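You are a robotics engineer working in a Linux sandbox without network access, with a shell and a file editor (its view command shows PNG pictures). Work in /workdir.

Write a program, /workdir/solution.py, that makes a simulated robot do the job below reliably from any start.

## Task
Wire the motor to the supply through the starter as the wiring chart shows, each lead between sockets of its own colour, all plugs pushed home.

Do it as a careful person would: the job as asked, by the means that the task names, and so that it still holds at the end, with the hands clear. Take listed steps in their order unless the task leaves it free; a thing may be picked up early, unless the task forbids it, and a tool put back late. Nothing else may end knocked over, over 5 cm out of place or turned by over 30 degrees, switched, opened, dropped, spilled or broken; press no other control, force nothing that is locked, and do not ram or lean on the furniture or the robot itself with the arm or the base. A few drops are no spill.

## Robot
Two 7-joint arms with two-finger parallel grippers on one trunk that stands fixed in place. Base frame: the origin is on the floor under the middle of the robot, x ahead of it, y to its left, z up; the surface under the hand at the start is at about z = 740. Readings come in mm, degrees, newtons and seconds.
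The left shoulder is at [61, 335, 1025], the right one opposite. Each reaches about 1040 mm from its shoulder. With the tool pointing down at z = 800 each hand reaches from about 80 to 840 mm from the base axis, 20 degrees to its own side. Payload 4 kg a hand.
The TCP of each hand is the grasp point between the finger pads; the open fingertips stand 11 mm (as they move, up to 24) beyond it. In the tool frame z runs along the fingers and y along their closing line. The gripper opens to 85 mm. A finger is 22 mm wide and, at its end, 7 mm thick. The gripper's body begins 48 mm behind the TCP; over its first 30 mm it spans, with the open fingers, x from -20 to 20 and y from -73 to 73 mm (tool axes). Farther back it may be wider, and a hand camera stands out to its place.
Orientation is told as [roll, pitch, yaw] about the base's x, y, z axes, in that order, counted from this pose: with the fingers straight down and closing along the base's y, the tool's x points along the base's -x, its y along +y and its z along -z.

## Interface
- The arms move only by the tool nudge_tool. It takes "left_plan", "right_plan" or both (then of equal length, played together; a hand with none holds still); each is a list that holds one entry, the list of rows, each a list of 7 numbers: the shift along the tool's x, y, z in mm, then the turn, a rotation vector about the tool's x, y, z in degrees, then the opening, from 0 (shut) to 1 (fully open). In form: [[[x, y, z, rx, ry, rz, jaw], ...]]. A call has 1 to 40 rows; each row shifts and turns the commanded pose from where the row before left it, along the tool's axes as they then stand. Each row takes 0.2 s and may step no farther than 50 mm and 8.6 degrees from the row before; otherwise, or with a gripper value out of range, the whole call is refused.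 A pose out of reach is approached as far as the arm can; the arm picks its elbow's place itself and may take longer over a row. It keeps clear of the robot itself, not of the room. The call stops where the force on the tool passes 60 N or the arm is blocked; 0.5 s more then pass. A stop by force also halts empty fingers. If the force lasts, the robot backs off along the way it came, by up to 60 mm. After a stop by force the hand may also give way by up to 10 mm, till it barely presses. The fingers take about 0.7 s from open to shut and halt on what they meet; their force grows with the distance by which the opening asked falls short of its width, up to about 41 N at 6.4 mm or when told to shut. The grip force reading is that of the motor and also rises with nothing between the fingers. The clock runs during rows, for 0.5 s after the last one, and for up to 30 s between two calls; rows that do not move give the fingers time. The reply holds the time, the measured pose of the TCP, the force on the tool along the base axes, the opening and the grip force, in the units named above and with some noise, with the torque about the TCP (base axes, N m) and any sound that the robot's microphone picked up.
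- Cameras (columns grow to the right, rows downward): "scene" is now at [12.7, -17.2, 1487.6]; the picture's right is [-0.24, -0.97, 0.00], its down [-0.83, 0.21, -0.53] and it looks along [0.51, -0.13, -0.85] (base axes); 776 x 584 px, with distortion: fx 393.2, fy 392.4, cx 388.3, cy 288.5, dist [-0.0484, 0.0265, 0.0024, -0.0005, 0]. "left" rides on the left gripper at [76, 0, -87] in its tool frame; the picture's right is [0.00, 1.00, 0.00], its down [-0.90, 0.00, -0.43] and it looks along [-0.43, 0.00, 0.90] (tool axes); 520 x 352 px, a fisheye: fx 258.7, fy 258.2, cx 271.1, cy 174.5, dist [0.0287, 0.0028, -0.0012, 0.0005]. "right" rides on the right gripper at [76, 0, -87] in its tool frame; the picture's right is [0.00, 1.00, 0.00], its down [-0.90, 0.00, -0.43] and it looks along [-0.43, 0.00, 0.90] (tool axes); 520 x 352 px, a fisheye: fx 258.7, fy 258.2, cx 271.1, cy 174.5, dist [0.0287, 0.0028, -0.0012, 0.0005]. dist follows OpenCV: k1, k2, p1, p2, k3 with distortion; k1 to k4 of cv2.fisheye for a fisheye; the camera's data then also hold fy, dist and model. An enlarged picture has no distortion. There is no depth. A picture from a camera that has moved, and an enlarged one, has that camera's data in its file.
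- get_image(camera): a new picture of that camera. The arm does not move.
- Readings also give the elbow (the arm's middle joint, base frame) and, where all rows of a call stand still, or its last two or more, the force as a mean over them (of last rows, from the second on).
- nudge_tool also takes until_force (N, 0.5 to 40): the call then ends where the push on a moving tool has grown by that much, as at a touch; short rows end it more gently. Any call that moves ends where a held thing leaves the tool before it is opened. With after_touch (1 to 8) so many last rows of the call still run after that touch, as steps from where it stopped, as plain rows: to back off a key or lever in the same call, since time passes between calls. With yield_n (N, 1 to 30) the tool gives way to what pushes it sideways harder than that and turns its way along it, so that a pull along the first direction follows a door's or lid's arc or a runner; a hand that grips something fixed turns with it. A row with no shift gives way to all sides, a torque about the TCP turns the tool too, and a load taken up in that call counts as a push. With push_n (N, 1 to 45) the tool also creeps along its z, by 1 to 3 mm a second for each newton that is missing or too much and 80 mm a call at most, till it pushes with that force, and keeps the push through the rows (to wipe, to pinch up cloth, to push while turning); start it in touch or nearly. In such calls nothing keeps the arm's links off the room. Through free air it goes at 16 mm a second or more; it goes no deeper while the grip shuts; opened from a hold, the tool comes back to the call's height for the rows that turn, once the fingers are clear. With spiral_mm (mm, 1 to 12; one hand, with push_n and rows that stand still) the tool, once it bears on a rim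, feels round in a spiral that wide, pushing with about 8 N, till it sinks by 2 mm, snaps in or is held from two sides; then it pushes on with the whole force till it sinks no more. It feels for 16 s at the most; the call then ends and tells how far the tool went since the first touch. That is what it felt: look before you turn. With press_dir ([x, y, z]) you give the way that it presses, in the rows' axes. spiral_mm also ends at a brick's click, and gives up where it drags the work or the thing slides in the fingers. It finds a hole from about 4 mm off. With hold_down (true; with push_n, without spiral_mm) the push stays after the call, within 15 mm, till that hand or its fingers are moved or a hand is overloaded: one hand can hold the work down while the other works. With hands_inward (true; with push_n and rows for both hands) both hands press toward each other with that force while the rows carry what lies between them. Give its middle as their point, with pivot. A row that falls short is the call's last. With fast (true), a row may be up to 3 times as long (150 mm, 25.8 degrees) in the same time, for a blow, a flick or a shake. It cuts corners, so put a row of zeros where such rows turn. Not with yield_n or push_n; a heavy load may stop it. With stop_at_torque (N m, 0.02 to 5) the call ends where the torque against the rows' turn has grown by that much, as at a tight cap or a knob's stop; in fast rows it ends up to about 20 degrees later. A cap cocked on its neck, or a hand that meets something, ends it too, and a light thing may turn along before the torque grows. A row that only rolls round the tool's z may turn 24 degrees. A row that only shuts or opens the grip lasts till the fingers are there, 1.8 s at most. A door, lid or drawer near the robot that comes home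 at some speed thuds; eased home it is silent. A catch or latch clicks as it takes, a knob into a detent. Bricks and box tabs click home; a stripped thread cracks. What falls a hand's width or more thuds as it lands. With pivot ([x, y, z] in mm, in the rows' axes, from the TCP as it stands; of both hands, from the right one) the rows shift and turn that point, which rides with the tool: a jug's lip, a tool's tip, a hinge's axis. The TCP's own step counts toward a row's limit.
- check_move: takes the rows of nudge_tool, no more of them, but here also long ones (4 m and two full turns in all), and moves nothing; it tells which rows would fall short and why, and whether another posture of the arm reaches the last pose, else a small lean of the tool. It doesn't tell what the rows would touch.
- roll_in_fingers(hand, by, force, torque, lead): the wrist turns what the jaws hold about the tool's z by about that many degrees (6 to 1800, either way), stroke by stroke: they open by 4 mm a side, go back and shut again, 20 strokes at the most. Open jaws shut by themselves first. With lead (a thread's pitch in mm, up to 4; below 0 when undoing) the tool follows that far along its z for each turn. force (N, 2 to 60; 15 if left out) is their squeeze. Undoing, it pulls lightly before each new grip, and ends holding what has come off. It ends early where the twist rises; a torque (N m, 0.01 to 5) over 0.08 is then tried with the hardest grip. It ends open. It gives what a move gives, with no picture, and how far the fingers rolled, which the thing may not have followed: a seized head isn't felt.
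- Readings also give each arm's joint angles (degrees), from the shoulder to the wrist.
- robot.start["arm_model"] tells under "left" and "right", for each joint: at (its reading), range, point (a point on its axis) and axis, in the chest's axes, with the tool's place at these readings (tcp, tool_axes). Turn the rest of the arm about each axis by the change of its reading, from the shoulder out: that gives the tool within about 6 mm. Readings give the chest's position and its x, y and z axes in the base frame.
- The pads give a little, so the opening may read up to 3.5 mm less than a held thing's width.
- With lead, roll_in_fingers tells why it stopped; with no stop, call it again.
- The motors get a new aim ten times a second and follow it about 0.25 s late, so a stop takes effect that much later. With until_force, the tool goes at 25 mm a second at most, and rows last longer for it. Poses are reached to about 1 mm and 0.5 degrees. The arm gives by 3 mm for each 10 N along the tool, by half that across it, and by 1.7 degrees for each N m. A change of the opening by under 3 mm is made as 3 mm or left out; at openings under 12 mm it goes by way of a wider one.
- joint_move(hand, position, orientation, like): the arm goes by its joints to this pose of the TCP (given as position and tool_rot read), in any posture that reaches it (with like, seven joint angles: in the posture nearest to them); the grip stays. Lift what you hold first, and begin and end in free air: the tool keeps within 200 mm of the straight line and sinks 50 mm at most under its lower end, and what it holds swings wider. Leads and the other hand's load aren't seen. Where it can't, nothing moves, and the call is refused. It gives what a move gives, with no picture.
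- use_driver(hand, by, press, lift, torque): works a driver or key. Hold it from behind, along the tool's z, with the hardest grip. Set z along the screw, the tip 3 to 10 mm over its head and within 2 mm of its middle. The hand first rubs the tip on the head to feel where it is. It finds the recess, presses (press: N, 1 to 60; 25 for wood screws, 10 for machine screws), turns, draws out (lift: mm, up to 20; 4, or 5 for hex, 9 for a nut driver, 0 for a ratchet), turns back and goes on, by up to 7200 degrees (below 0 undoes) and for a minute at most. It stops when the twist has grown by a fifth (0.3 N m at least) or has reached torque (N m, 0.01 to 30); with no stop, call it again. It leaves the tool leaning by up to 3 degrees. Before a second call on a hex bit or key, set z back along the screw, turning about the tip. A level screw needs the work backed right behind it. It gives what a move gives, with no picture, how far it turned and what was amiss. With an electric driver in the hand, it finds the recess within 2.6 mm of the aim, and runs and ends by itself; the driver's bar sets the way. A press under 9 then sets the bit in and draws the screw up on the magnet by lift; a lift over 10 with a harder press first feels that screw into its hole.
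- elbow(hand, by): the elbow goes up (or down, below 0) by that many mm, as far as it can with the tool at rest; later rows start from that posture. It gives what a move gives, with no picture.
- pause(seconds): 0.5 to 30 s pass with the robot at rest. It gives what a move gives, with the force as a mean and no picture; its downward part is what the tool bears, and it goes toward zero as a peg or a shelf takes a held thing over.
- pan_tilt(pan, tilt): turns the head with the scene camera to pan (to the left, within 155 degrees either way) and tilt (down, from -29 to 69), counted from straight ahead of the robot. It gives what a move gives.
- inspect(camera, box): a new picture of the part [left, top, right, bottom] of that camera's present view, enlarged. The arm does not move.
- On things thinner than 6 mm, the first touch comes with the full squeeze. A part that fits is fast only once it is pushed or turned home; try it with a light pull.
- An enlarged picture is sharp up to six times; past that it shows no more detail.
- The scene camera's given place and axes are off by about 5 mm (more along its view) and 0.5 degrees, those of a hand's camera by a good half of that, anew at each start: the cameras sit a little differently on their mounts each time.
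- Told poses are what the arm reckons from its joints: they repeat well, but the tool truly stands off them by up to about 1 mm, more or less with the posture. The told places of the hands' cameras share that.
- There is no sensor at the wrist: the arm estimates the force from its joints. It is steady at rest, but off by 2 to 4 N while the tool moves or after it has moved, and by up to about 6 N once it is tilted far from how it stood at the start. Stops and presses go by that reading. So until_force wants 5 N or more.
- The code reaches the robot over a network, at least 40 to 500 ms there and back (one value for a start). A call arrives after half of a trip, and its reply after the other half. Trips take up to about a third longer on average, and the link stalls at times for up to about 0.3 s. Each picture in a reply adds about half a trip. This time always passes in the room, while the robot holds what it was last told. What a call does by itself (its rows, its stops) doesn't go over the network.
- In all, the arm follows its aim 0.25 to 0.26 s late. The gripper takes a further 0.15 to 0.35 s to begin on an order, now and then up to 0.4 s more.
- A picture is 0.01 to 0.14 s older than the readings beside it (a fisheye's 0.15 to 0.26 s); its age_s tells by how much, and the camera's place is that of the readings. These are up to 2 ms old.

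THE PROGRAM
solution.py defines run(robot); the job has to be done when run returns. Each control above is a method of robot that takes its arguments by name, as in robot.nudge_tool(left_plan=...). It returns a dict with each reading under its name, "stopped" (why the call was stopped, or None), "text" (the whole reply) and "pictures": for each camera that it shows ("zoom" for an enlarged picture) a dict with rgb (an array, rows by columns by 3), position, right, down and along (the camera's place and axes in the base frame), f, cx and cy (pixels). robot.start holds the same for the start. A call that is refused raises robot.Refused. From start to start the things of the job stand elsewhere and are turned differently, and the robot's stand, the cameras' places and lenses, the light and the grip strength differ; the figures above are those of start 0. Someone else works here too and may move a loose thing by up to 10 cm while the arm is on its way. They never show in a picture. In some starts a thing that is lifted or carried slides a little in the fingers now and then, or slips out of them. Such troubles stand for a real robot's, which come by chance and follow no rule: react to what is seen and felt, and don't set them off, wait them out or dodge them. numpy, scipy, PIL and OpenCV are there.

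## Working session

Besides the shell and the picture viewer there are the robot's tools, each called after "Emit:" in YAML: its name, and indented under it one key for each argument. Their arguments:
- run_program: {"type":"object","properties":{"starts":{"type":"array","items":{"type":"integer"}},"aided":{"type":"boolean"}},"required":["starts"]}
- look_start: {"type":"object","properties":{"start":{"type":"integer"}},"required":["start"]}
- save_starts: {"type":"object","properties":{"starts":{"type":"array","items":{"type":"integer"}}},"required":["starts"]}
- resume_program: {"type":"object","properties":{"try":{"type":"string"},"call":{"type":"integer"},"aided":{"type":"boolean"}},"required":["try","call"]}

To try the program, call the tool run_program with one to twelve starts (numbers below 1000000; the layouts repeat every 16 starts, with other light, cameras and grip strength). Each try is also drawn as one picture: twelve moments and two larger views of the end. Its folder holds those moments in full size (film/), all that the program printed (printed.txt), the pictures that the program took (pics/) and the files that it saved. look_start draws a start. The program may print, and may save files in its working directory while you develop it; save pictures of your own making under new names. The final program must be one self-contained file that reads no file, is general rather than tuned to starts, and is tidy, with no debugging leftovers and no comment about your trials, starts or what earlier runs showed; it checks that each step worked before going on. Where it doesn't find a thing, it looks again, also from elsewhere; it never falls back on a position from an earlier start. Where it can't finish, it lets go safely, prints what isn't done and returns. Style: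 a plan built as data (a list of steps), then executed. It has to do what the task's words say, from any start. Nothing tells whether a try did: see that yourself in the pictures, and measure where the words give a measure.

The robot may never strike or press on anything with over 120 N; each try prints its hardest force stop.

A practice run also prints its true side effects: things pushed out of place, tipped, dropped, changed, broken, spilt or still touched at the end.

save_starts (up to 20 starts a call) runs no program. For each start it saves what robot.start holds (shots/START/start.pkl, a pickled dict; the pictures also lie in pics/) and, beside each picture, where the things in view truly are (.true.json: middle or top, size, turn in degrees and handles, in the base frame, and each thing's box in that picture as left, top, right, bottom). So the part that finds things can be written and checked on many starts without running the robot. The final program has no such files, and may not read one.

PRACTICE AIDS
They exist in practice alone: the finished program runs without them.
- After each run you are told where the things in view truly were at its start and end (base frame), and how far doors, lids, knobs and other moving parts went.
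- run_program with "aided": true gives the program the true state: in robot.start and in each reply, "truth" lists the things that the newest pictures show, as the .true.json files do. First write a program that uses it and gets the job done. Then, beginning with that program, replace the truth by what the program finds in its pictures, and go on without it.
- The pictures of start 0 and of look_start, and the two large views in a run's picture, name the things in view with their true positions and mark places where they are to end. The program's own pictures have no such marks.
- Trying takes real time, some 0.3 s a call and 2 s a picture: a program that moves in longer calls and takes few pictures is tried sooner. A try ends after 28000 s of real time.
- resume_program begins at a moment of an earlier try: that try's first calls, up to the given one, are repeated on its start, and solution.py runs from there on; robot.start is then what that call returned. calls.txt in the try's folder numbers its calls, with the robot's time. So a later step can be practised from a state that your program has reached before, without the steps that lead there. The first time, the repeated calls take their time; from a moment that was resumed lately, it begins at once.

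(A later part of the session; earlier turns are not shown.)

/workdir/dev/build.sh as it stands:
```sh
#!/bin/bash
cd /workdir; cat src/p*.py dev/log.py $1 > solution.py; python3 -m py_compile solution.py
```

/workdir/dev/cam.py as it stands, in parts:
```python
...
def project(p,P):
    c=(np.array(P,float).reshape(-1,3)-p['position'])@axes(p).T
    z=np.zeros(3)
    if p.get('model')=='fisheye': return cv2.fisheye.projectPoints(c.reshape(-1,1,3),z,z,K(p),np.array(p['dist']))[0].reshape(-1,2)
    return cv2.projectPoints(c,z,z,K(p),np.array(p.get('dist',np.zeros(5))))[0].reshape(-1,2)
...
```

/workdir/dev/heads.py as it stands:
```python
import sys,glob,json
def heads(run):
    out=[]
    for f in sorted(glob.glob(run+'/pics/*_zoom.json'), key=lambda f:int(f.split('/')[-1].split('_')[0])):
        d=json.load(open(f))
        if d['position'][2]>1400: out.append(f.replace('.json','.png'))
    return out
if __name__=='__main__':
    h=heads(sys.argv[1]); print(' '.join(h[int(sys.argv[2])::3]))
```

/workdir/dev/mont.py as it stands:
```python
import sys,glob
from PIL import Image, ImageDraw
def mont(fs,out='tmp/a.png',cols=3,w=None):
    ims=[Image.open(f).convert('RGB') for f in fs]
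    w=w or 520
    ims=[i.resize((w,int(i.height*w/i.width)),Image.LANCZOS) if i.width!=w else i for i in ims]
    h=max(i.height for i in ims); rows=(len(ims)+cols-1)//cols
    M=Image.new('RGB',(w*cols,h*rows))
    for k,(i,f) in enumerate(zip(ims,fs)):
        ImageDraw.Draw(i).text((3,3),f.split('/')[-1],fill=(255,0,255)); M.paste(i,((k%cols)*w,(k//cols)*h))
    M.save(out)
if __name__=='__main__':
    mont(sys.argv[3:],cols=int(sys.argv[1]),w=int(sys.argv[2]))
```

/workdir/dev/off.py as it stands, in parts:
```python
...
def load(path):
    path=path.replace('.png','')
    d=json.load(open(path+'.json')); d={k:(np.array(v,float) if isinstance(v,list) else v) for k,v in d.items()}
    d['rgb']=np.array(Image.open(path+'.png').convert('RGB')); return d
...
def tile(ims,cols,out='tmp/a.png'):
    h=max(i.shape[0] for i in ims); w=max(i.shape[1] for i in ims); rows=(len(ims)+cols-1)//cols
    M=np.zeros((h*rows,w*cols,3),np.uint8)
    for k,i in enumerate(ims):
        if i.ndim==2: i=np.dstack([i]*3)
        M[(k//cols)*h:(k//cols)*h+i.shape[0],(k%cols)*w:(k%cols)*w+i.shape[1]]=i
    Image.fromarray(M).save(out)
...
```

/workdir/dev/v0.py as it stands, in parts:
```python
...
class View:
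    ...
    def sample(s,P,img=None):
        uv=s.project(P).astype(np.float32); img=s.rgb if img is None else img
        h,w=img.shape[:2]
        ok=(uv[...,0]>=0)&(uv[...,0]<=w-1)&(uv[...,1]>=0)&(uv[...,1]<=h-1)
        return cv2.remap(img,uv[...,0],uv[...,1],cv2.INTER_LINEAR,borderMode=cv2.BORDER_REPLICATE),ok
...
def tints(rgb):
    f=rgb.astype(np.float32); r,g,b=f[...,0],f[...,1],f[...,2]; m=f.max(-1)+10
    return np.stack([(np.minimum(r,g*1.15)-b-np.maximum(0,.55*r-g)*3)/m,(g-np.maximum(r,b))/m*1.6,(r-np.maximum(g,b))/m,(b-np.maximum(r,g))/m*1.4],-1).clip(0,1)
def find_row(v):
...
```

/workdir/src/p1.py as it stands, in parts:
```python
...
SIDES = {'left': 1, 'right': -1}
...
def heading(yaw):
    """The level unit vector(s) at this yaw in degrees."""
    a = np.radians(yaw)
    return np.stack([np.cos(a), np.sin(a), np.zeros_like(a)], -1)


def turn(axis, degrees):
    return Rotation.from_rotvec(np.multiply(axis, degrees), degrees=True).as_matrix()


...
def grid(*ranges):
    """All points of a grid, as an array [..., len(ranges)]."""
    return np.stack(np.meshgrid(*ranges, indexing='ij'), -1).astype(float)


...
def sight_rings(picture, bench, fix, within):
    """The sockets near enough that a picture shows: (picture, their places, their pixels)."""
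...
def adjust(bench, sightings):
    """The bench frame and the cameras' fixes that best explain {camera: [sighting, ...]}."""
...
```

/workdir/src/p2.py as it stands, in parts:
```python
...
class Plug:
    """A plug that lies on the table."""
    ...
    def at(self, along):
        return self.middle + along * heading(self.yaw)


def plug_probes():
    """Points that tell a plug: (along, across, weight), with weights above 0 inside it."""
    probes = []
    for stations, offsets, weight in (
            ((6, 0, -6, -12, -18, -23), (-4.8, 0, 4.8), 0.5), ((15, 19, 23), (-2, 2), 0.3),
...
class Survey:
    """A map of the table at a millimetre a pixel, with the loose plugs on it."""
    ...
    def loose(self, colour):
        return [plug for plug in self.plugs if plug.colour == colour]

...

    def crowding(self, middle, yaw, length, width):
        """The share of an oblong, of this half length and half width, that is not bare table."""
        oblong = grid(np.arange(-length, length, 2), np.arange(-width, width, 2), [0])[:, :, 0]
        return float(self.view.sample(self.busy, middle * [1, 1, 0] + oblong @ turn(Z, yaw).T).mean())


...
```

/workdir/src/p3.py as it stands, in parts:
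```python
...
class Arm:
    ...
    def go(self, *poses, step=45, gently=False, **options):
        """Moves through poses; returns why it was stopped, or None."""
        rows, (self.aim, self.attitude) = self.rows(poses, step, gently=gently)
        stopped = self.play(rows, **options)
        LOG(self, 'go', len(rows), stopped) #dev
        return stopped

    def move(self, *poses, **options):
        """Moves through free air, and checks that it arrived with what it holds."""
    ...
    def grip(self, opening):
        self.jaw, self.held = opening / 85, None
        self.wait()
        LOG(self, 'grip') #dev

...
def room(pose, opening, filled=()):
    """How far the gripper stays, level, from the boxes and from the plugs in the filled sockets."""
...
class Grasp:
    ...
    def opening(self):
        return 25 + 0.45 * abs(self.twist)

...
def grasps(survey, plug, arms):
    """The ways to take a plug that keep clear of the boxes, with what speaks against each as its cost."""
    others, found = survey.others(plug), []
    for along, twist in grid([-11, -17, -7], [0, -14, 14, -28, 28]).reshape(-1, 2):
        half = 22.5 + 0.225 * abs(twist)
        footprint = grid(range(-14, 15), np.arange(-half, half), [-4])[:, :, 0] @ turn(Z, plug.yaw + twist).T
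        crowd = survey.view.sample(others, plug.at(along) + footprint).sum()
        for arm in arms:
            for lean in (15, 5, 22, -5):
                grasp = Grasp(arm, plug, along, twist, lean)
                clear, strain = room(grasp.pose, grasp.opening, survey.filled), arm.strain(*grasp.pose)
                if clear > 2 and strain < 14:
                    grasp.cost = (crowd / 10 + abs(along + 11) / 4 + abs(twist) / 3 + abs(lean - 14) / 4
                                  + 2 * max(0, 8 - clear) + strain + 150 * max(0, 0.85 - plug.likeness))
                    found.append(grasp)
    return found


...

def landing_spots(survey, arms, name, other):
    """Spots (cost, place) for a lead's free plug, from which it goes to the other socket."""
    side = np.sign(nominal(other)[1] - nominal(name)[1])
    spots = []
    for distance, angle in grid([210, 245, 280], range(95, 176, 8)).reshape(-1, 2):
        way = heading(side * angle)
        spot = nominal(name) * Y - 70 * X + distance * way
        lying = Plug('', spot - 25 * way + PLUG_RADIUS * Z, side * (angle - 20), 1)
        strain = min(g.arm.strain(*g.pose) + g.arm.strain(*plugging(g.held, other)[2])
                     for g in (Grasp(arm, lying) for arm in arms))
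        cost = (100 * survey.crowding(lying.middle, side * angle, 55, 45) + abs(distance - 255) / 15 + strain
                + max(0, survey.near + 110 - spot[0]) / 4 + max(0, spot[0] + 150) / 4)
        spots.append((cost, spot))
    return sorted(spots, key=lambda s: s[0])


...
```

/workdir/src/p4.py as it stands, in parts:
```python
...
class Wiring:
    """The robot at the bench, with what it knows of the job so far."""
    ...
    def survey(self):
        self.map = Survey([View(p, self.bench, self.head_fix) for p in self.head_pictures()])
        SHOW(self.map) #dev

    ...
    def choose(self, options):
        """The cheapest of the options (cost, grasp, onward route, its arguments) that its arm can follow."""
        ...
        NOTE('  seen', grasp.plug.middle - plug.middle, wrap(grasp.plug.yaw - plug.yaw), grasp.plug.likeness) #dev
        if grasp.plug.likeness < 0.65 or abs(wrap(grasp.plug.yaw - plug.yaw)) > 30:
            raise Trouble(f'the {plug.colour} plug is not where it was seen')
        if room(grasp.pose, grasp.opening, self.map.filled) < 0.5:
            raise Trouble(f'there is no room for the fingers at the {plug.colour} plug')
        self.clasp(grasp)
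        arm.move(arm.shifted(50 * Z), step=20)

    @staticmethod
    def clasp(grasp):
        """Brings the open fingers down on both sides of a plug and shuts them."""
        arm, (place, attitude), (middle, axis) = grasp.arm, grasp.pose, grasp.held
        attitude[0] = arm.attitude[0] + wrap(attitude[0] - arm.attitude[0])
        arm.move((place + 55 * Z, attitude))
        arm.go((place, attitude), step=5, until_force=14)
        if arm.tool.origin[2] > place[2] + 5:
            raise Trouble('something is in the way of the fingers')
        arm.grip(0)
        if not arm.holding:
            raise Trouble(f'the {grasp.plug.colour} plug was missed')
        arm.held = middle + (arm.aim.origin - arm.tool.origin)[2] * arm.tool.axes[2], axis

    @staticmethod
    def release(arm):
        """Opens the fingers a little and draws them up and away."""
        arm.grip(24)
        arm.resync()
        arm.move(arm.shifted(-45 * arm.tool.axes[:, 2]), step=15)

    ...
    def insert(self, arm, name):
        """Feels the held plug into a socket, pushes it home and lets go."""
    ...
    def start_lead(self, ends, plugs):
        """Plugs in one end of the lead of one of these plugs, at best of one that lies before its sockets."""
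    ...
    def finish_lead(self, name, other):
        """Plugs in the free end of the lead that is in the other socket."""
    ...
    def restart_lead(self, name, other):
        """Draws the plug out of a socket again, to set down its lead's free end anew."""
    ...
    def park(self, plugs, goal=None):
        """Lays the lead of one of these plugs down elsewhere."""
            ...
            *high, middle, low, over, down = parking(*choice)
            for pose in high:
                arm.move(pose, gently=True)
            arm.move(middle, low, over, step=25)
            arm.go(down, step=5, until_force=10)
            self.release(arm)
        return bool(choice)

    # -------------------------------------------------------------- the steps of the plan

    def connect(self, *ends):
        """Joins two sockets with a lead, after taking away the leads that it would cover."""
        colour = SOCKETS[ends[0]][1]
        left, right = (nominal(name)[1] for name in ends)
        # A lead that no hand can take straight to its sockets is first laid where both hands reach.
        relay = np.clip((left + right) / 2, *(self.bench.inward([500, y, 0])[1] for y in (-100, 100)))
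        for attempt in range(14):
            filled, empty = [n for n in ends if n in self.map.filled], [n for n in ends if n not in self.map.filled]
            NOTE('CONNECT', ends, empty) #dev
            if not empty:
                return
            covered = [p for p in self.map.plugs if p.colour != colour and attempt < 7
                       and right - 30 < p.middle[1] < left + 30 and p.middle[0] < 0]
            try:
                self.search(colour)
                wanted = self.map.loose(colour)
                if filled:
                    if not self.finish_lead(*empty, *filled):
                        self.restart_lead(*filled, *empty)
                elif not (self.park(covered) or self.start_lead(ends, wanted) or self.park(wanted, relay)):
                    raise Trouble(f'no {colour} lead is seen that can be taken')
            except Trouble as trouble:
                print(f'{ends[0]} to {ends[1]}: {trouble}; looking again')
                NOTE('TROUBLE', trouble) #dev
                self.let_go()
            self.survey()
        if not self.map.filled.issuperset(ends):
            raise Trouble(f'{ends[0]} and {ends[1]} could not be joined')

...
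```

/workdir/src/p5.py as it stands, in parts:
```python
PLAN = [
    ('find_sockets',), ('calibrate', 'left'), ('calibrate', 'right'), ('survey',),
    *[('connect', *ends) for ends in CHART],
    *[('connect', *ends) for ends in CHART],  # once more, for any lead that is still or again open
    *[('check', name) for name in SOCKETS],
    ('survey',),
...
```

View /workdir/tmp/a.png

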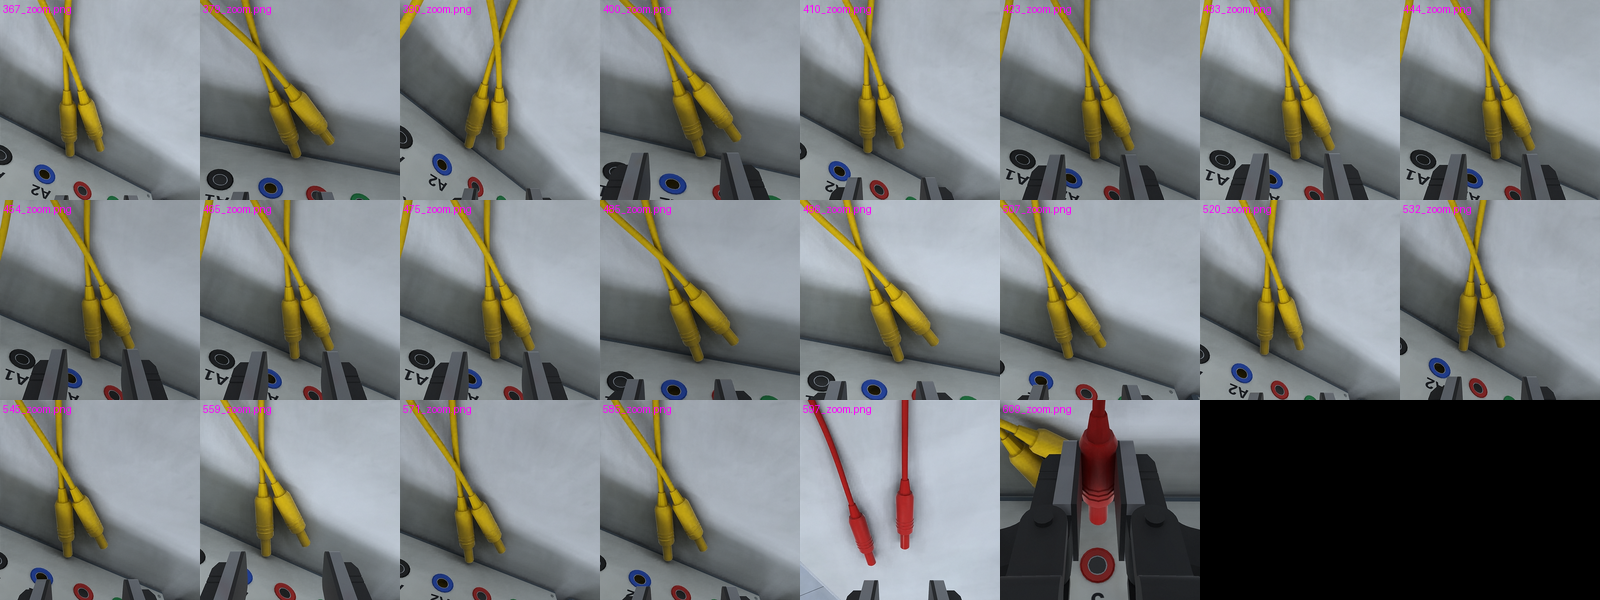

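```bash
cd /workdir; cp -r src tmp/src_v1; python3 - <<'E'
import re
def sub(f,a,b):
    s=open(f).read(); assert s.count(a)==1,(f,a,s.count(a)); open(f,'w').write(s.replace(a,b))
sub('src/p2.py','''    def crowding(self, middle, yaw, length, width):''','''    def cable(self, plug):
        """Short pieces of the cable that runs from a plug, each told as a plug that points along it."""
        place, yaw, pieces = plug.at(-36), plug.yaw, []
        while len(pieces) < 22:
            yaws = yaw + np.arange(-21, 22, 3)
            onward = place - 3 * Z - heading(yaws)[:, None] * np.arange(4, 19, 2)[:, None]
            scores = self.view.sample(self.tints[plug.colour], onward).mean(1) - abs(yaws - yaw) / 150
            if scores.max() < 0.35:
                break
            yaw = yaws[scores.argmax()]
            place = place - 6 * heading(yaw)
            pieces.append(Plug(plug.colour, place, yaw, 1))
        return pieces

    def crowding(self, middle, yaw, length, width):''')
sub('src/p3.py','''def landing_spots(survey, arms, name, other):''','''def dragging(grasp, goal, swing):
    """The low way that takes a pinched cable to a goal, turning it by swing degrees."""
    place, attitude = grasp.pose
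    end, turned = place + goal - grasp.plug.middle, attitude + [swing, 0, 0]
    return [(place + 25 * Z, attitude), (end + 25 * Z, turned), (end + 4 * Z, turned)]


def tugs(survey, plug, arms):
    """The ways (cost, grasp, goal, swing) to draw a plug by its cable to a bare spot of the table."""
    beside = grid(range(-14, 15), [*range(-23, -5), *range(6, 24)], [-4])[:, :, 0]
    taken, found = np.float32(survey.taken), []
    for piece in survey.cable(plug)[3::2]:
        crowd = survey.view.sample(taken, piece.middle + beside @ turn(Z, piece.yaw).T).sum()
        length = np.linalg.norm(piece.middle - plug.middle)
        for swing in range(-60, 61, 20):
            yaw = piece.yaw + swing
            spot = plug.middle - 80 * heading(yaw)
            goal = spot - length * heading(yaw)
            cost = (crowd / 5 + length / 20 + abs(swing) / 20 + 100 * survey.crowding(spot, yaw, 45, 40)
                    + 50 * survey.crowding(goal, yaw, 25, 30) + max(0, survey.near + 70 - spot[0]))
            for grasp in (Grasp(arm, piece, 0, twist, 0) for arm in arms for twist in (0, 180)):
                ends = grasp.pose, dragging(grasp, goal, swing)[-1]
                strain = max(grasp.arm.strain(*pose) for pose in ends)
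                if cost < 70 and strain < 14 and all(room(pose, grasp.opening, survey.filled) > 8 for pose in ends):
                    found.append((cost + strain, grasp, goal, swing))
    return found


def landing_spots(survey, arms, name, other):''')
sub('src/p3.py','''        return 25 + 0.45 * abs(self.twist)''','''        return 25 + 27 * abs(np.sin(np.radians(self.twist)))''')
sub('src/p4.py','''    @staticmethod
    def clasp(grasp):
        """Brings the open fingers down on both sides of a plug and shuts them."""
        arm, (place, attitude), (middle, axis) = grasp.arm, grasp.pose, grasp.held
''','''    @staticmethod
    def pinch(grasp):
        """Brings the open fingers down on both sides of a plug or a cable and shuts them."""
        arm, (place, attitude) = grasp.arm, grasp.pose
''')
sub('src/p4.py','''        arm.grip(0)
        if not arm.holding:
''','''        arm.grip(0)

    def clasp(self, grasp):
        """Takes hold of a plug and notes how it sits in the fingers."""
        arm, (middle, axis) = grasp.arm, grasp.held
        self.pinch(grasp)
        if not arm.holding:
''')
sub('src/p4.py','''    # -------------------------------------------------------------- the steps of the plan
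''','''    def tug(self, plugs):
        """Draws one of these plugs by its cable to where the fingers have room for it."""
        choice = self.choose([(cost, grasp, dragging, *way) for plug in plugs if plug.likeness > 0.8
                              for cost, grasp, *way in tugs(self.map, plug, self.arms.values())])
        if choice:
            grasp, arm = choice[0], choice[0].arm
            NOTE('tug', arm.side, grasp.plug, grasp.twist) #dev
            arm.jaw = grasp.opening / 85
            arm.move(*grasp.approach)
            self.pinch(grasp)
            arm.go(*dragging(*choice), step=5, until_force=8)
            self.release(arm)
        return bool(choice)

    def awkward(self, plugs):
        """Those of the plugs near which the last two grasps were begun in vain."""
        return [plug for plug in plugs
                if sum(np.linalg.norm(g.plug.middle - plug.middle) < 40 for g in self.tried[-2:]) == 2]

    # -------------------------------------------------------------- the steps of the plan
''')
sub('src/p4.py','''                if filled:
                    if not self.finish_lead(*empty, *filled):
                        self.restart_lead(*filled, *empty)
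                elif not (self.park(covered) or self.start_lead(ends, wanted) or self.park(wanted, relay)):
''','''                if filled:
                    if self.awkward(wanted) or not self.finish_lead(*empty, *filled):
                        self.restart_lead(*filled, *empty)
                elif not (self.tug(self.awkward(covered + wanted)) or self.park(covered) or self.tug(covered)
                          or self.start_lead(ends, wanted) or self.park(wanted, relay) or self.tug(wanted)):
''')
E
cat > tmp/t62.py <<'E'
exec(open('dev/off.py').read())
sys.path.insert(0,'dev')
from heads import heads
NOTE=lambda *a:None
run='runs/030_start62'
h=heads(run)
bench=find_row(View(load(run+'/pics/005_scene')))
seen=[sight_rings(load(f),bench,np.zeros(6),2000) for f in h[:3]]
bench,fx=adjust(bench,{'scene':seen})
class A(Arm):
    def __init__(s,side): s.side=side; s.sign=SIDES[side]; s.bench=bench
arms=[A('left'),A('right')]
ims=[]
for k in (1,3,12,33):
    sv=Survey([View(load(f),bench,fx['scene']) for f in h[3*k:3*k+3]])
    im=(sv.rgb*200).clip(0,255).astype(np.uint8)
    P=lambda p: tuple(int(v) for v in sv.view.project(p))
    for p in sv.plugs:
        for c in sv.cable(p): cv2.circle(im,P(c.middle-3*Z),1,(255,0,255),-1)
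        t=time.time(); o=sorted(tugs(sv,p,arms),key=lambda o:o[0])
        print(k,p.colour,p.middle,round(p.yaw),round(p.likeness,2),len(o),round(time.time()-t,2),o and (round(o[0][0],1),o[0][1].arm.side,o[0][1].twist,o[0][3]))
        if o: cv2.arrowedLine(im,P(o[0][1].plug.middle),P(o[0][2]),(0,255,255),1)
    ims.append(im[180:620,250:1150])
tile(ims,2)
E
python3 tmp/t62.py
```

```text
1 red [-108.  -404.9    7. ] -27 1.0 164 0.16 (np.float64(12.7), 'right', 0, 20)
1 red [ -87.3 -364.3    7. ] -27 1.0 160 0.15 (np.float64(29.0), 'left', 0, -20)
1 red [ -32.6 -471.2    7. ] 0 1.0 66 0.09 (np.float64(28.1), 'right', 0, 0)
1 red [ -32.5 -425.3    7. ] 1 0.95 64 0.1 (np.float64(38.6), 'right', 180, 20)
1 yellow [-109.7 -519.4    7. ] -29 1.0 104 0.12 (np.float64(18.8), 'right', 0, 0)
1 yellow [-129.2 -555.5    7. ] -32 1.0 136 0.14 (np.float64(5.9), 'right', 180, 40)
1 yellow [ -34.2 -301.     7. ] 10 1.0 154 0.15 (np.float64(18.9), 'right', 0, -20)
1 yellow [ -38.2 -255.7    7. ] 9 1.0 197 0.17 (np.float64(9.1), 'right', 0, -20)
1 green [-60.1  48.3   7. ] 9 1.0 170 0.16 (np.float64(10.0), 'left', 0, 20)
1 green [-108.3 -155.6    7. ] 8 1.0 254 0.21 (np.float64(15.5), 'left', 0, -40)
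1 green [-115.9 -185.9    7. ] -23 1.0 259 0.21 (np.float64(15.4), 'left', 0, 60)
1 green [-67.   93.7   7. ] 9 0.99 138 0.14 (np.float64(6.0), 'left', 180, -40)
1 blue [-84.7 -84.7   7. ] 8 1.0 207 0.18 (np.float64(11.9), 'left', 0, 0)
1 blue [-93.6 -40.    7. ] 7 1.0 236 0.19 (np.float64(8.5), 'left', 0, -20)
1 black [ -49.3 -650.5    7. ] 0 1.0 128 0.13 (np.float64(7.9), 'right', 0, -20)
1 black [ -50.9 -696.3    7. ] 0 1.0 127 0.14 (np.float64(6.0), 'right', 180, 60)
3 red [ -36.6 -815.2    7. ] -28 1.0 116 0.13 (np.float64(15.5), 'right', 180, 40)
3 red [  29.5 -749.2    7. ] -17 1.0 22 0.08 (np.float64(25.3), 'right', 180, 20)
3 red [ -34.8 -854.4    7. ] -18 1.0 110 0.13 (np.float64(9.2), 'right', 180, 20)
3 red [  21.4 -797.3    7. ] -6 1.0 42 0.09 (np.float64(39.7), 'right', 0, 0)
3 yellow [-108.8 -518.6    7. ] -30 1.0 126 0.13 (np.float64(14.2), 'right', 0, 0)
3 yellow [-128.9 -554.2    7. ] -31 1.0 138 0.14 (np.float64(5.9), 'right', 180, 40)
3 yellow [ -36.2 -301.6    7. ] 50 0.88 78 0.12 (np.float64(8.1), 'right', 180, -40)
3 yellow [ -30.1 -322.6    7. ] 30 0.79 108 0.14 (np.float64(7.4), 'right', 0, -40)
3 green [-108.4 -155.6    7. ] 8 1.0 254 0.21 (np.float64(15.6), 'left', 0, -40)
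3 green [-59.9  48.3   7. ] 8 1.0 170 0.16 (np.float64(9.9), 'left', 0, 20)
3 green [-115.8 -186.     7. ] -23 1.0 259 0.21 (np.float64(8.4), 'left', 0, 60)
3 green [-66.8  93.8   7. ] 9 0.99 138 0.14 (np.float64(5.9), 'left', 180, -40)
3 blue [-84.7 -84.7   7. ] 8 1.0 208 0.19 (np.float64(12.0), 'left', 0, 0)
3 blue [-93.5 -40.    7. ] 7 1.0 236 0.19 (np.float64(8.5), 'left', 0, -20)
3 black [ -50.2 -696.3    7. ] 0 1.0 123 0.13 (np.float64(18.3), 'right', 180, 0)
3 black [ -49.4 -650.6    7. ] 0 1.0 128 0.13 (np.float64(8.5), 'right', 0, -20)
12 red [ -36.7 -815.1    7. ] -28 1.0 110 0.15 (np.float64(12.0), 'right', 0, 0)
12 red [ -34.8 -854.4    7. ] -18 1.0 104 0.15 (np.float64(9.2), 'right', 180, 20)
12 yellow [ -38.2 -300.6    7. ] 50 0.89 46 0.13 (np.float64(17.1), 'right', 180, -40)
12 yellow [ -31.  -321.5    7. ] 29 0.79 82 0.14 (np.float64(7.4), 'right', 0, -40)
12 green [-60.1  48.3   7. ] 9 1.0 186 0.2 (np.float64(5.7), 'left', 0, 40)
12 green [-66.9  93.8   7. ] 9 1.0 140 0.17 (np.float64(10.6), 'left', 0, 0)
12 blue [-20.2 192.8   7. ] -3 1.0 114 0.14 (np.float64(8.9), 'left', 180, -20)
12 blue [-26.4 132.8   7. ] 2 1.0 102 0.13 (np.float64(14.2), 'left', 0, 0)
12 black [ -50.1 -650.4    7. ] -3 1.0 133 0.16 (np.float64(12.4), 'right', 180, 0)
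12 black [ -51.  -696.3    7. ] 0 0.99 129 0.16 (np.float64(13.0), 'right', 180, 0)
33 yellow [ -39.6 -298.4    7. ] 55 0.89 48 0.13 (np.float64(17.0), 'right', 180, -40)
33 yellow [ -30.4 -321.2    7. ] 25 0.81 82 0.16 (np.float64(7.0), 'right', 0, -40)
33 green [-66.8  93.8   7. ] 9 1.0 140 0.17 (np.float64(10.6), 'left', 0, 0)
33 green [-60.1  48.3   7. ] 8 1.0 186 0.2 (np.float64(5.6), 'left', 0, 40)
33 blue [-26.4 132.8   7. ] 2 1.0 104 0.14 (np.float64(14.3), 'left', 0, 0)
33 blue [-20.1 192.8   7. ] -3 1.0 114 0.15 (np.float64(8.8), 'left', 180, -20)
33 black [ -49.9 -650.4    7. ] -3 0.99 133 0.16 (np.float64(12.2), 'right', 180, 0)
33 black [ -50.3 -696.4    7. ] 0 0.99 129 0.16 (np.float64(6.0), 'right', 180, 60)
```

View /workdir/tmp/a.png

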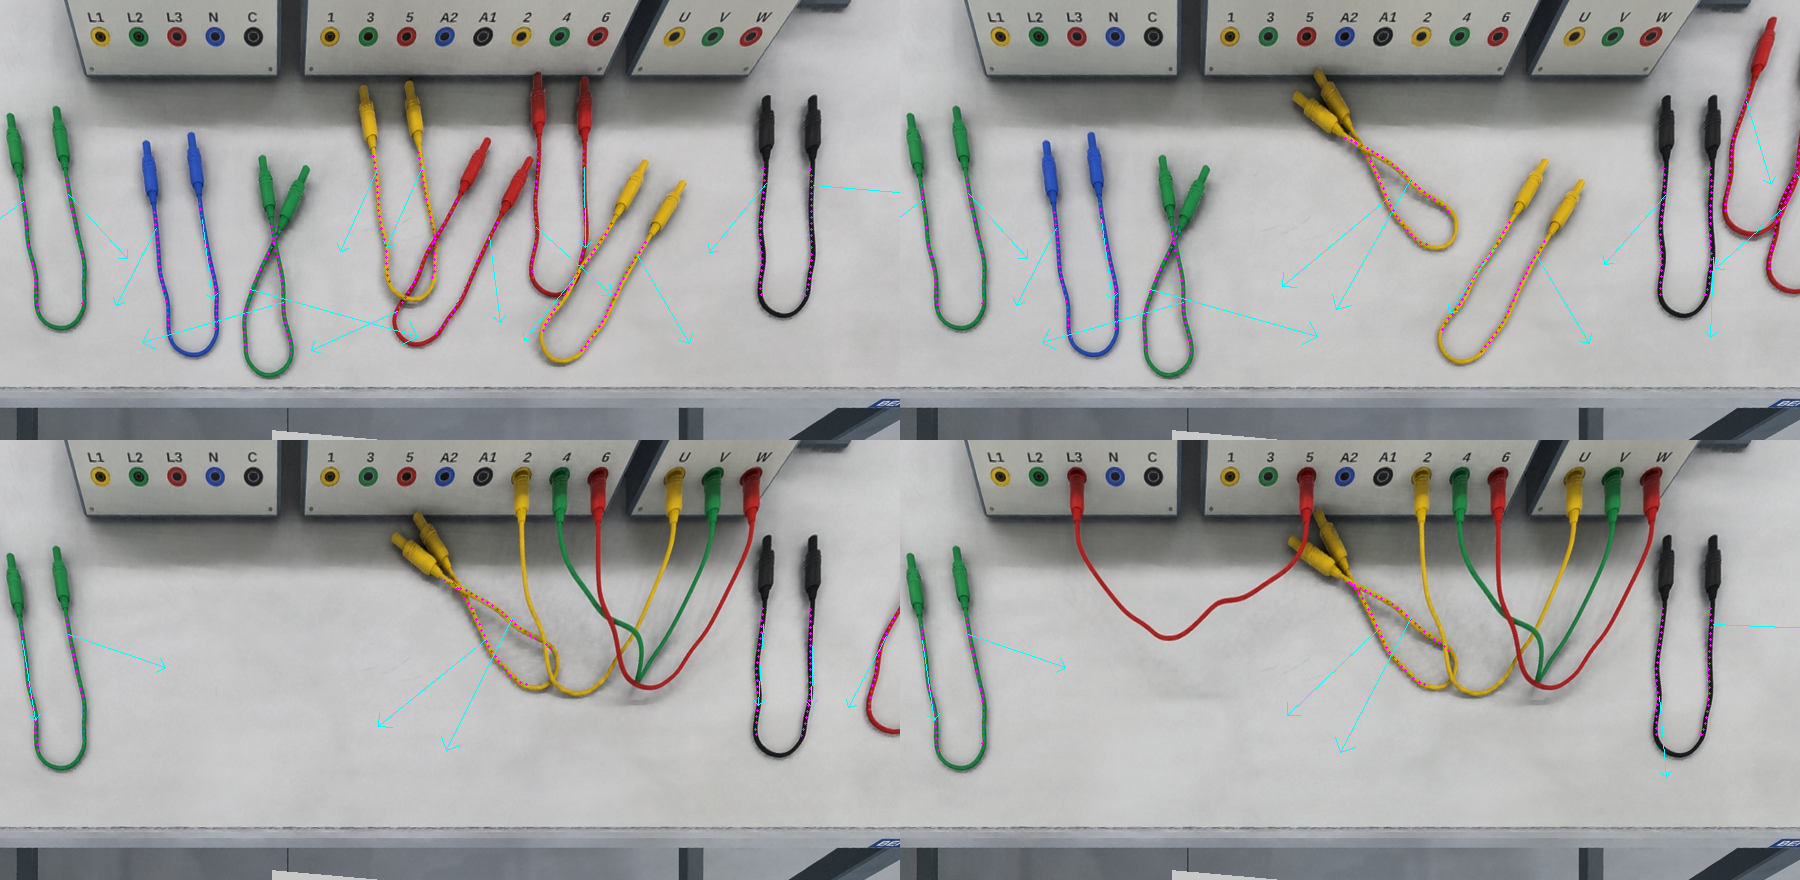

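```bash
cd /workdir; python3 - <<'E'
def sub(f,a,b):
    s=open(f).read(); assert s.count(a)==1,(f,a,s.count(a)); open(f,'w').write(s.replace(a,b))
sub('src/p4.py',''' for plug in plugs if plug.likeness > 0.8
''',''' for plug in plugs
''')
sub('src/p3.py','''                    found.append((cost + strain, grasp, goal, swing))''','''                    found.append((cost + strain + plug.doubt, grasp, goal, swing))''')
sub('src/p3.py','''+ strain + 150 * max(0, 0.85 - plug.likeness))''','''+ strain + plug.doubt)''')
sub('src/p2.py','''        return self.middle + along * heading(self.yaw)
''','''        return self.middle + along * heading(self.yaw)

    @property
    def doubt(self):
        """What a poor likeness adds to the cost of going for it."""
        return 150 * max(0, 0.85 - self.likeness)
''')
E
cat > dev/e_tug.py <<'E'
def _t(self, colour, y):
    y = float(y)
    ps = sorted(self.map.loose(colour), key=lambda p: abs(p.middle[1] - y))[:2]
    NOTE('TUGTEST', colour, self.tug(ps)); self.survey()
Wiring.t = _t
PLAN[4:] = [('t', 'yellow', '-310'), ('t', 'green', '-170'), ('t', 'black', '-670'), ('t', 'blue', '-60'), ('t', 'green', '70'), ('t', 'red', '-780')]
E
dev/build.sh dev/e_tug.py
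```

```text
(no output)
```

Emit:
resume_program:
  try: "030_start62"
  call: 80

```text
start 62: the program crashed; ended at 123 s after 0 calls; force stops 0; side effects: none; picture: runs/031_start62/film.png
truly, at the start (base frame, mm): yellow lead middle [564.0, -143.0, 744.0]; yellow plug middle [676.0, -104.0, 747.0], turned -80.0 degrees; yellow plug middle [680.0, -149.0, 747.0], turned -80.0 degrees; green lead middle [538.0, 207.0, 743.0]; green plug middle [648.0, 246.0, 747.0], turned -81.0 degrees; green plug middle [655.0, 201.0, 747.0], turned -81.0 degrees; red lead middle [572.0, -296.0, 743.0]; red plug middle [689.0, -273.0, 747.0], turned -88.0 degrees; red plug middle [684.0, -319.0, 747.0], turned -89.0 degrees; blue lead middle [512.0, 74.0, 743.0]; blue plug middle [621.0, 112.0, 747.0], turned -83.0 degrees; blue plug middle [629.0, 67.0, 747.0], turned -82.0 degrees; black lead middle [551.0, -522.0, 743.0]; black plug middle [666.0, -499.0, 747.0], turned -90.0 degrees; black plug middle [666.0, -545.0, 747.0], turned -90.0 degrees; yellow lead middle [497.0, -327.0, 745.0]
truly, at the end (base frame, mm): yellow lead middle [602.0, -235.0, 745.0]; yellow plug middle [678.0, -151.0, 747.0], turned 141.0 degrees; yellow plug middle [692.0, -166.0, 749.0], turned 124.0 degrees; green lead middle [538.0, 207.0, 743.0]; green plug middle [648.0, 246.0, 747.0], turned -81.0 degrees; green plug middle [655.0, 201.0, 747.0], turned -81.0 degrees; red lead middle [571.0, -645.0, 743.0]; red plug middle [678.0, -663.0, 747.0], turned -118.0 degrees; red plug middle [679.0, -702.0, 747.0], turned -108.0 degrees; blue lead middle [512.0, 74.0, 743.0]; blue plug middle [621.0, 112.0, 747.0], turned -83.0 degrees; blue plug middle [629.0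, 67.0, 747.0], turned -82.0 degrees; black lead middle [551.0, -522.0, 743.0]; black plug middle [666.0, -499.0, 747.0], turned -90.0 degrees; black plug middle [666.0, -545.0, 747.0], turned -90.0 degrees; yellow lead middle [497.0, -327.0, 743.0]
Traceback (most recent call last):
  File "solution.py", line 1261, in run
    wiring = Wiring(robot)
  File "solution.py", line 870, in __init__
    self.arms = {side: Arm(robot, side) for side in SIDES}
                       ~~~^^^^^^^^^^^^^
  File "solution.py", line 507, in __init__
    self.lens = View(robot.start['pictures'][side], self.tool)
                     ~~~~~~~~~~~~~~~~~~~~~~~^^^^^^
KeyError: 'left'
```

```bash
cd /workdir; cat >> dev/log.py <<'E'
_run = run
def run(robot):
    if 'left' not in (robot.start.get('pictures') or {}):
        pics = {s: robot.get_image(camera=s)['pictures'][s] for s in SIDES}
        st = robot.pause(seconds=0.5); st['pictures'] = pics; robot.start = st
    _run(robot)
E
dev/build.sh dev/e_tug.py
```

```text
(no output)
```

Emit:
resume_program:
  try: "030_start62"
  call: 80

```text
start 62: the program ran to its end; ended at 359 s after 119 calls; force stops 0; side effects: none; picture: runs/032_start62/film.png
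truly, at the start (base frame, mm): yellow lead middle [564.0, -143.0, 744.0]; yellow plug middle [676.0, -104.0, 747.0], turned -80.0 degrees; yellow plug middle [680.0, -149.0, 747.0], turned -80.0 degrees; green lead middle [538.0, 207.0, 743.0]; green plug middle [648.0, 246.0, 747.0], turned -81.0 degrees; green plug middle [655.0, 201.0, 747.0], turned -81.0 degrees; red lead middle [572.0, -296.0, 743.0]; red plug middle [689.0, -273.0, 747.0], turned -88.0 degrees; red plug middle [684.0, -319.0, 747.0], turned -89.0 degrees; blue lead middle [512.0, 74.0, 743.0]; blue plug middle [621.0, 112.0, 747.0], turned -83.0 degrees; blue plug middle [629.0, 67.0, 747.0], turned -82.0 degrees; black lead middle [551.0, -522.0, 743.0]; black plug middle [666.0, -499.0, 747.0], turned -90.0 degrees; black plug middle [666.0, -545.0, 747.0], turned -90.0 degrees; yellow lead middle [497.0, -327.0, 745.0]
truly, at the end (base frame, mm): yellow lead middle [515.0, -234.0, 745.0]; yellow plug middle [592.0, -156.0, 747.0], turned 140.0 degrees; yellow plug middle [611.0, -168.0, 748.0], turned 119.0 degrees; green lead middle [480.0, 291.0, 743.0]; green plug middle [593.0, 293.0, 747.0], turned -106.0 degrees; green plug middle [588.0, 228.0, 747.0], turned -113.0 degrees; red lead middle [568.0, -655.0, 743.0]; red plug middle [678.0, -663.0, 747.0], turned -114.0 degrees; red plug middle [678.0, -702.0, 747.0], turned -102.0 degrees; blue lead middle [484.0, -22.0, 743.0]; blue plug middle [568.0, 69.0, 747.0], turned -50.0 degrees; blue plug middle [591.0, 10.0, 747.0], turned -57.0 degrees; black lead middle [495.0, -478.0, 743.0]; black plug middle [606.0, -461.0, 747.0], turned -98.0 degrees; black plug middle [610.0, -526.0, 747.0], turned -105.0 degrees; yellow lead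 middle [494.0, -333.0, 743.0]
No plug is home in: L1, L2, L3, N, C, 1, 3, 5, A2, A1, 2, 4, 6, U, V, W
```

```bash
cd /workdir; R=runs/032_start62; grep -n -A9 '^tug' $R/log.txt | cut -c1-200 | head -34; python3 dev/mont.py 2 816 $R/*_map.jpg
```

```text
21:tug right Plug(colour='yellow', middle=array([-103.8, -399.4,    7. ]), yaw=np.float64(46.43104001404575), likeness=1) 180
22-  t178.8 r go 22 [-103.4 -399.8  110.9] [-133.6    0.     0. ] rot [-0.4  0.1  0. ] e [ 0.5 -0.3 -2.1] F [-0.8 -1.8 -1.5] w 25.7 0.1 j [-11  50 -39  77  33  64  14]
23-  t179.7 r go 1 [-103.  -400.4   77. ] [-133.6    0.     0. ] rot [-0.4  0.1  0. ] e [ 0.9 -0.9 -1. ] F [ 0.8 -1.7  1.5] w 25.7 0.1 j [-11  53 -37  79  34  60  14]
24-  t182.8 r go 12 [-103.2 -401.2   24.8] [-133.6    0.     0. ] rot [-0.2 -0.1  0. ] e [ 0.7 -1.7  1.8] F [-3.5 -1.9  7.9] w 25.7 0.9 j [-10  57 -35  81  36  54  12]
25-  t184.2 r grip [-103.4 -399.7   25.2] [-133.6    0.     0. ] rot [-0.1 -0.2  0.1] e [ 0.5 -0.2  2.2] F [-2.   0.2  8.1] w 2.4 44.8 j [-10  57 -35  81  36  53  12]
26-  t193.9 r go 42 [-233.7 -325.6   24.9] [-173.6    0.     0. ] rot [-0.2 -0.1 -0.1] e [ 0.1 -1.7 -2.1] F [ 0.5 -1.1  1.7] w 1.9 44.6 j [  5  45 -24 105  29  36 -39]
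27-  t195.1 r grip [-233.7 -324.5   24.8] [-173.6    0.     0. ] rot [-0.2 -0.   0. ] e [ 0.1 -0.6 -2.2] F [-0.  -1.5  0.4] w 24.0 0.1 j [  5  45 -24 105  29  36 -39]
28-  t196.3 r go 3 [-233.5 -324.2   70.1] [-173.6    0.     0. ] rot [-0.1 -0.1 -0.1] e [0.2 0.1 0.3] F [ 0.4 -2.3 -0.3] w 24.0 0.0 j [  3  40 -26 104  25  42 -37]
29-TUGTEST yellow True
30-  t206.3 r rest [-234.1 -632.2  380.4] [-20.  20.   0.] rot [0. 0. 0.] e [0. 0. 0.] F [ 1.4 -0.6 -0.8] w 24.0 0.1 j [-81  28 -95  91  40  75 145]
--
35:tug right Plug(colour='green', middle=array([-272.9, -136.2,    7. ]), yaw=np.float64(9.740896483087795), likeness=1) 180
36-  t214.9 r go 27 [-275.9 -136.1  112.2] [-170.3    0.     0. ] rot [-0.   0.   0.4] e [-3.   0.1 -0.8] F [-0.1 -0.9  1.5] w 24.0 0.0 j [ 24  43 -31  88  25  56 -52]
37-  t215.8 r go 1 [-275.2 -135.4   78.2] [-170.3    0.     0. ] rot [ 0.1 -0.1  0.5] e [-2.3  0.8  0.2] F [-2.3 -2.2  1.7] w 24.3 0.0 j [ 25  46 -29  90  27  52 -53]
38-  t218.8 r go 12 [-275.2 -135.5   24.9] [-170.3    0.     0. ] rot [ 0.1 -0.1  0.5] e [-2.3  0.7  1.9] F [-1.9 -3.3  5.6] w 24.3 0.3 j [ 27  50 -26  92  29  45 -55]
39-  t220.7 r grip [-274.5 -136.    25. ] [-170.3    0.     0. ] rot [ 0.1 -0.2  0. ] e [-1.6  0.2  2. ] F [-0.8 -2.5  5.9] w 3.2 45.4 j [ 27  50 -26  92  29  45 -56]
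40-  t233.9 r go 59 [-276.1 -372.1   27.2] [-130.3    0.     0. ] rot [ 0.2 -0.1 -0.2] e [-2.1  0.8  0.2] F [0.8 0.1 1. ] w 3.2 44.9 j [ -8  44 -36 116  45  35  -8]
41-  t235.2 r grip [-276.1 -372.1   27.3] [-130.3    0.     0. ] rot [ 0.2 -0.1 -0.2] e [-2.1  0.8  0.3] F [ 0.8 -0.3  0.3] w 24.0 0.0 j [ -8  44 -36 116  45  35  -8]
42-  t236.4 r go 3 [-275.9 -372.4   71.7] [-130.3    0.     0. ] rot [-0.1  0.2  0.2] e [ 0.3 -0.2 -0.6] F [-1.1 -0.1  0.3] w 24.0 0.0 j [-13  40 -42 114  39  42  -4]
43-TUGTEST green True
44-  t244.8 r rest [-234.6 -632.1  380.2] [-20.  20.   0.] rot [0. 0. 0.] e [0. 0. 0.] F [-1.1 -2.   0.2] w 24.0 0.0 j [-82  28 -95  91  40  75 145]
--
49:tug right Plug(colour='black', middle=array([-109.6, -651.4,    7. ]), yaw=np.float64(-3.440744116347531), likeness=1) 0
50-  t249.6 r go 8 [-109.1 -652.9  112.2] [-3.4  0.   0. ] rot [ 0.   0.1 -0.3] e [ 0.5 -1.5 -0.8] F [ 1.3 -0.4  0.2] w 24.0 0.0 j [-45  62 -66  73  56  78 158]
51-  t250.6 r go 1 [-109.7 -652.7   78.2] [-3.4  0.   0. ] rot [ 0.   0.1 -0.3] e [-0.1 -1.3  0.2] F [ 0.3 -0.8  0.1] w 24.0 0.0 j [-46  65 -65  75  59  75 156]
52-  t253.6 r go 12 [-109.3 -653.1   25. ] [-3.4  0.   0. ] rot [-0.1  0.  -0.3] e [ 0.3 -1.7  2. ] F [-1.7 -1.3  6.1] w 24.0 0.0 j [-45  69 -62  77  62  69 155]
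53-  t255.7 r grip [-108.6 -652.5   25.1] [-3.4  0.   0. ] rot [-0.1 -0.1 -0.3] e [ 1.  -1.1  2.1] F [-1.4 -0.2  6.5] w 2.7 44.5 j [-45  69 -62  77  62  69 155]
54-  t262.1 r go 29 [-177.4 -596.1   26.6] [-23.4   0.    0. ] rot [-0.1 -0.1  0. ] e [ 0.7 -1.2 -0.4] F [-1.  -0.8  0.4] w 2.7 44.7 j [-46  62 -59  96  61  60 122]
55-  t263.5 r grip [-177.7 -596.3   26.9] [-23.4   0.    0. ] rot [-0.1 -0.1  0. ] e [ 0.4 -1.4 -0.1] F [-1.3 -0.5  0.1] w 23.5 0.1 j [-46  62 -59  96  61  60 122]
56-  t265.0 r go 3 [-177.2 -596.1   72.3] [-23.4   0.    0. ] rot [-0.2 -0.1  0. ] e [0.5 0.1 0.4] F [-0.6 -1.9 -0.5] w 23.5 0.1 j [-47  58 -62  94  56  64 125]
57-TUGTEST black True
58-  t267.4 r rest [-234.5 -632.3  380.5] [-20.  20.   0.] rot [0. 0. 0.] e [0. 0. 0.] F [-0.1 -1.3 -0.3] w 23.5 0.1 j [-82  28 -96  91  40  75 145]
--
63:tug left Plug(colour='blue', middle=array([-144.3,  -92.7,    7. ]), yaw=np.float64(7.623299118643274), likeness=1) 0
```

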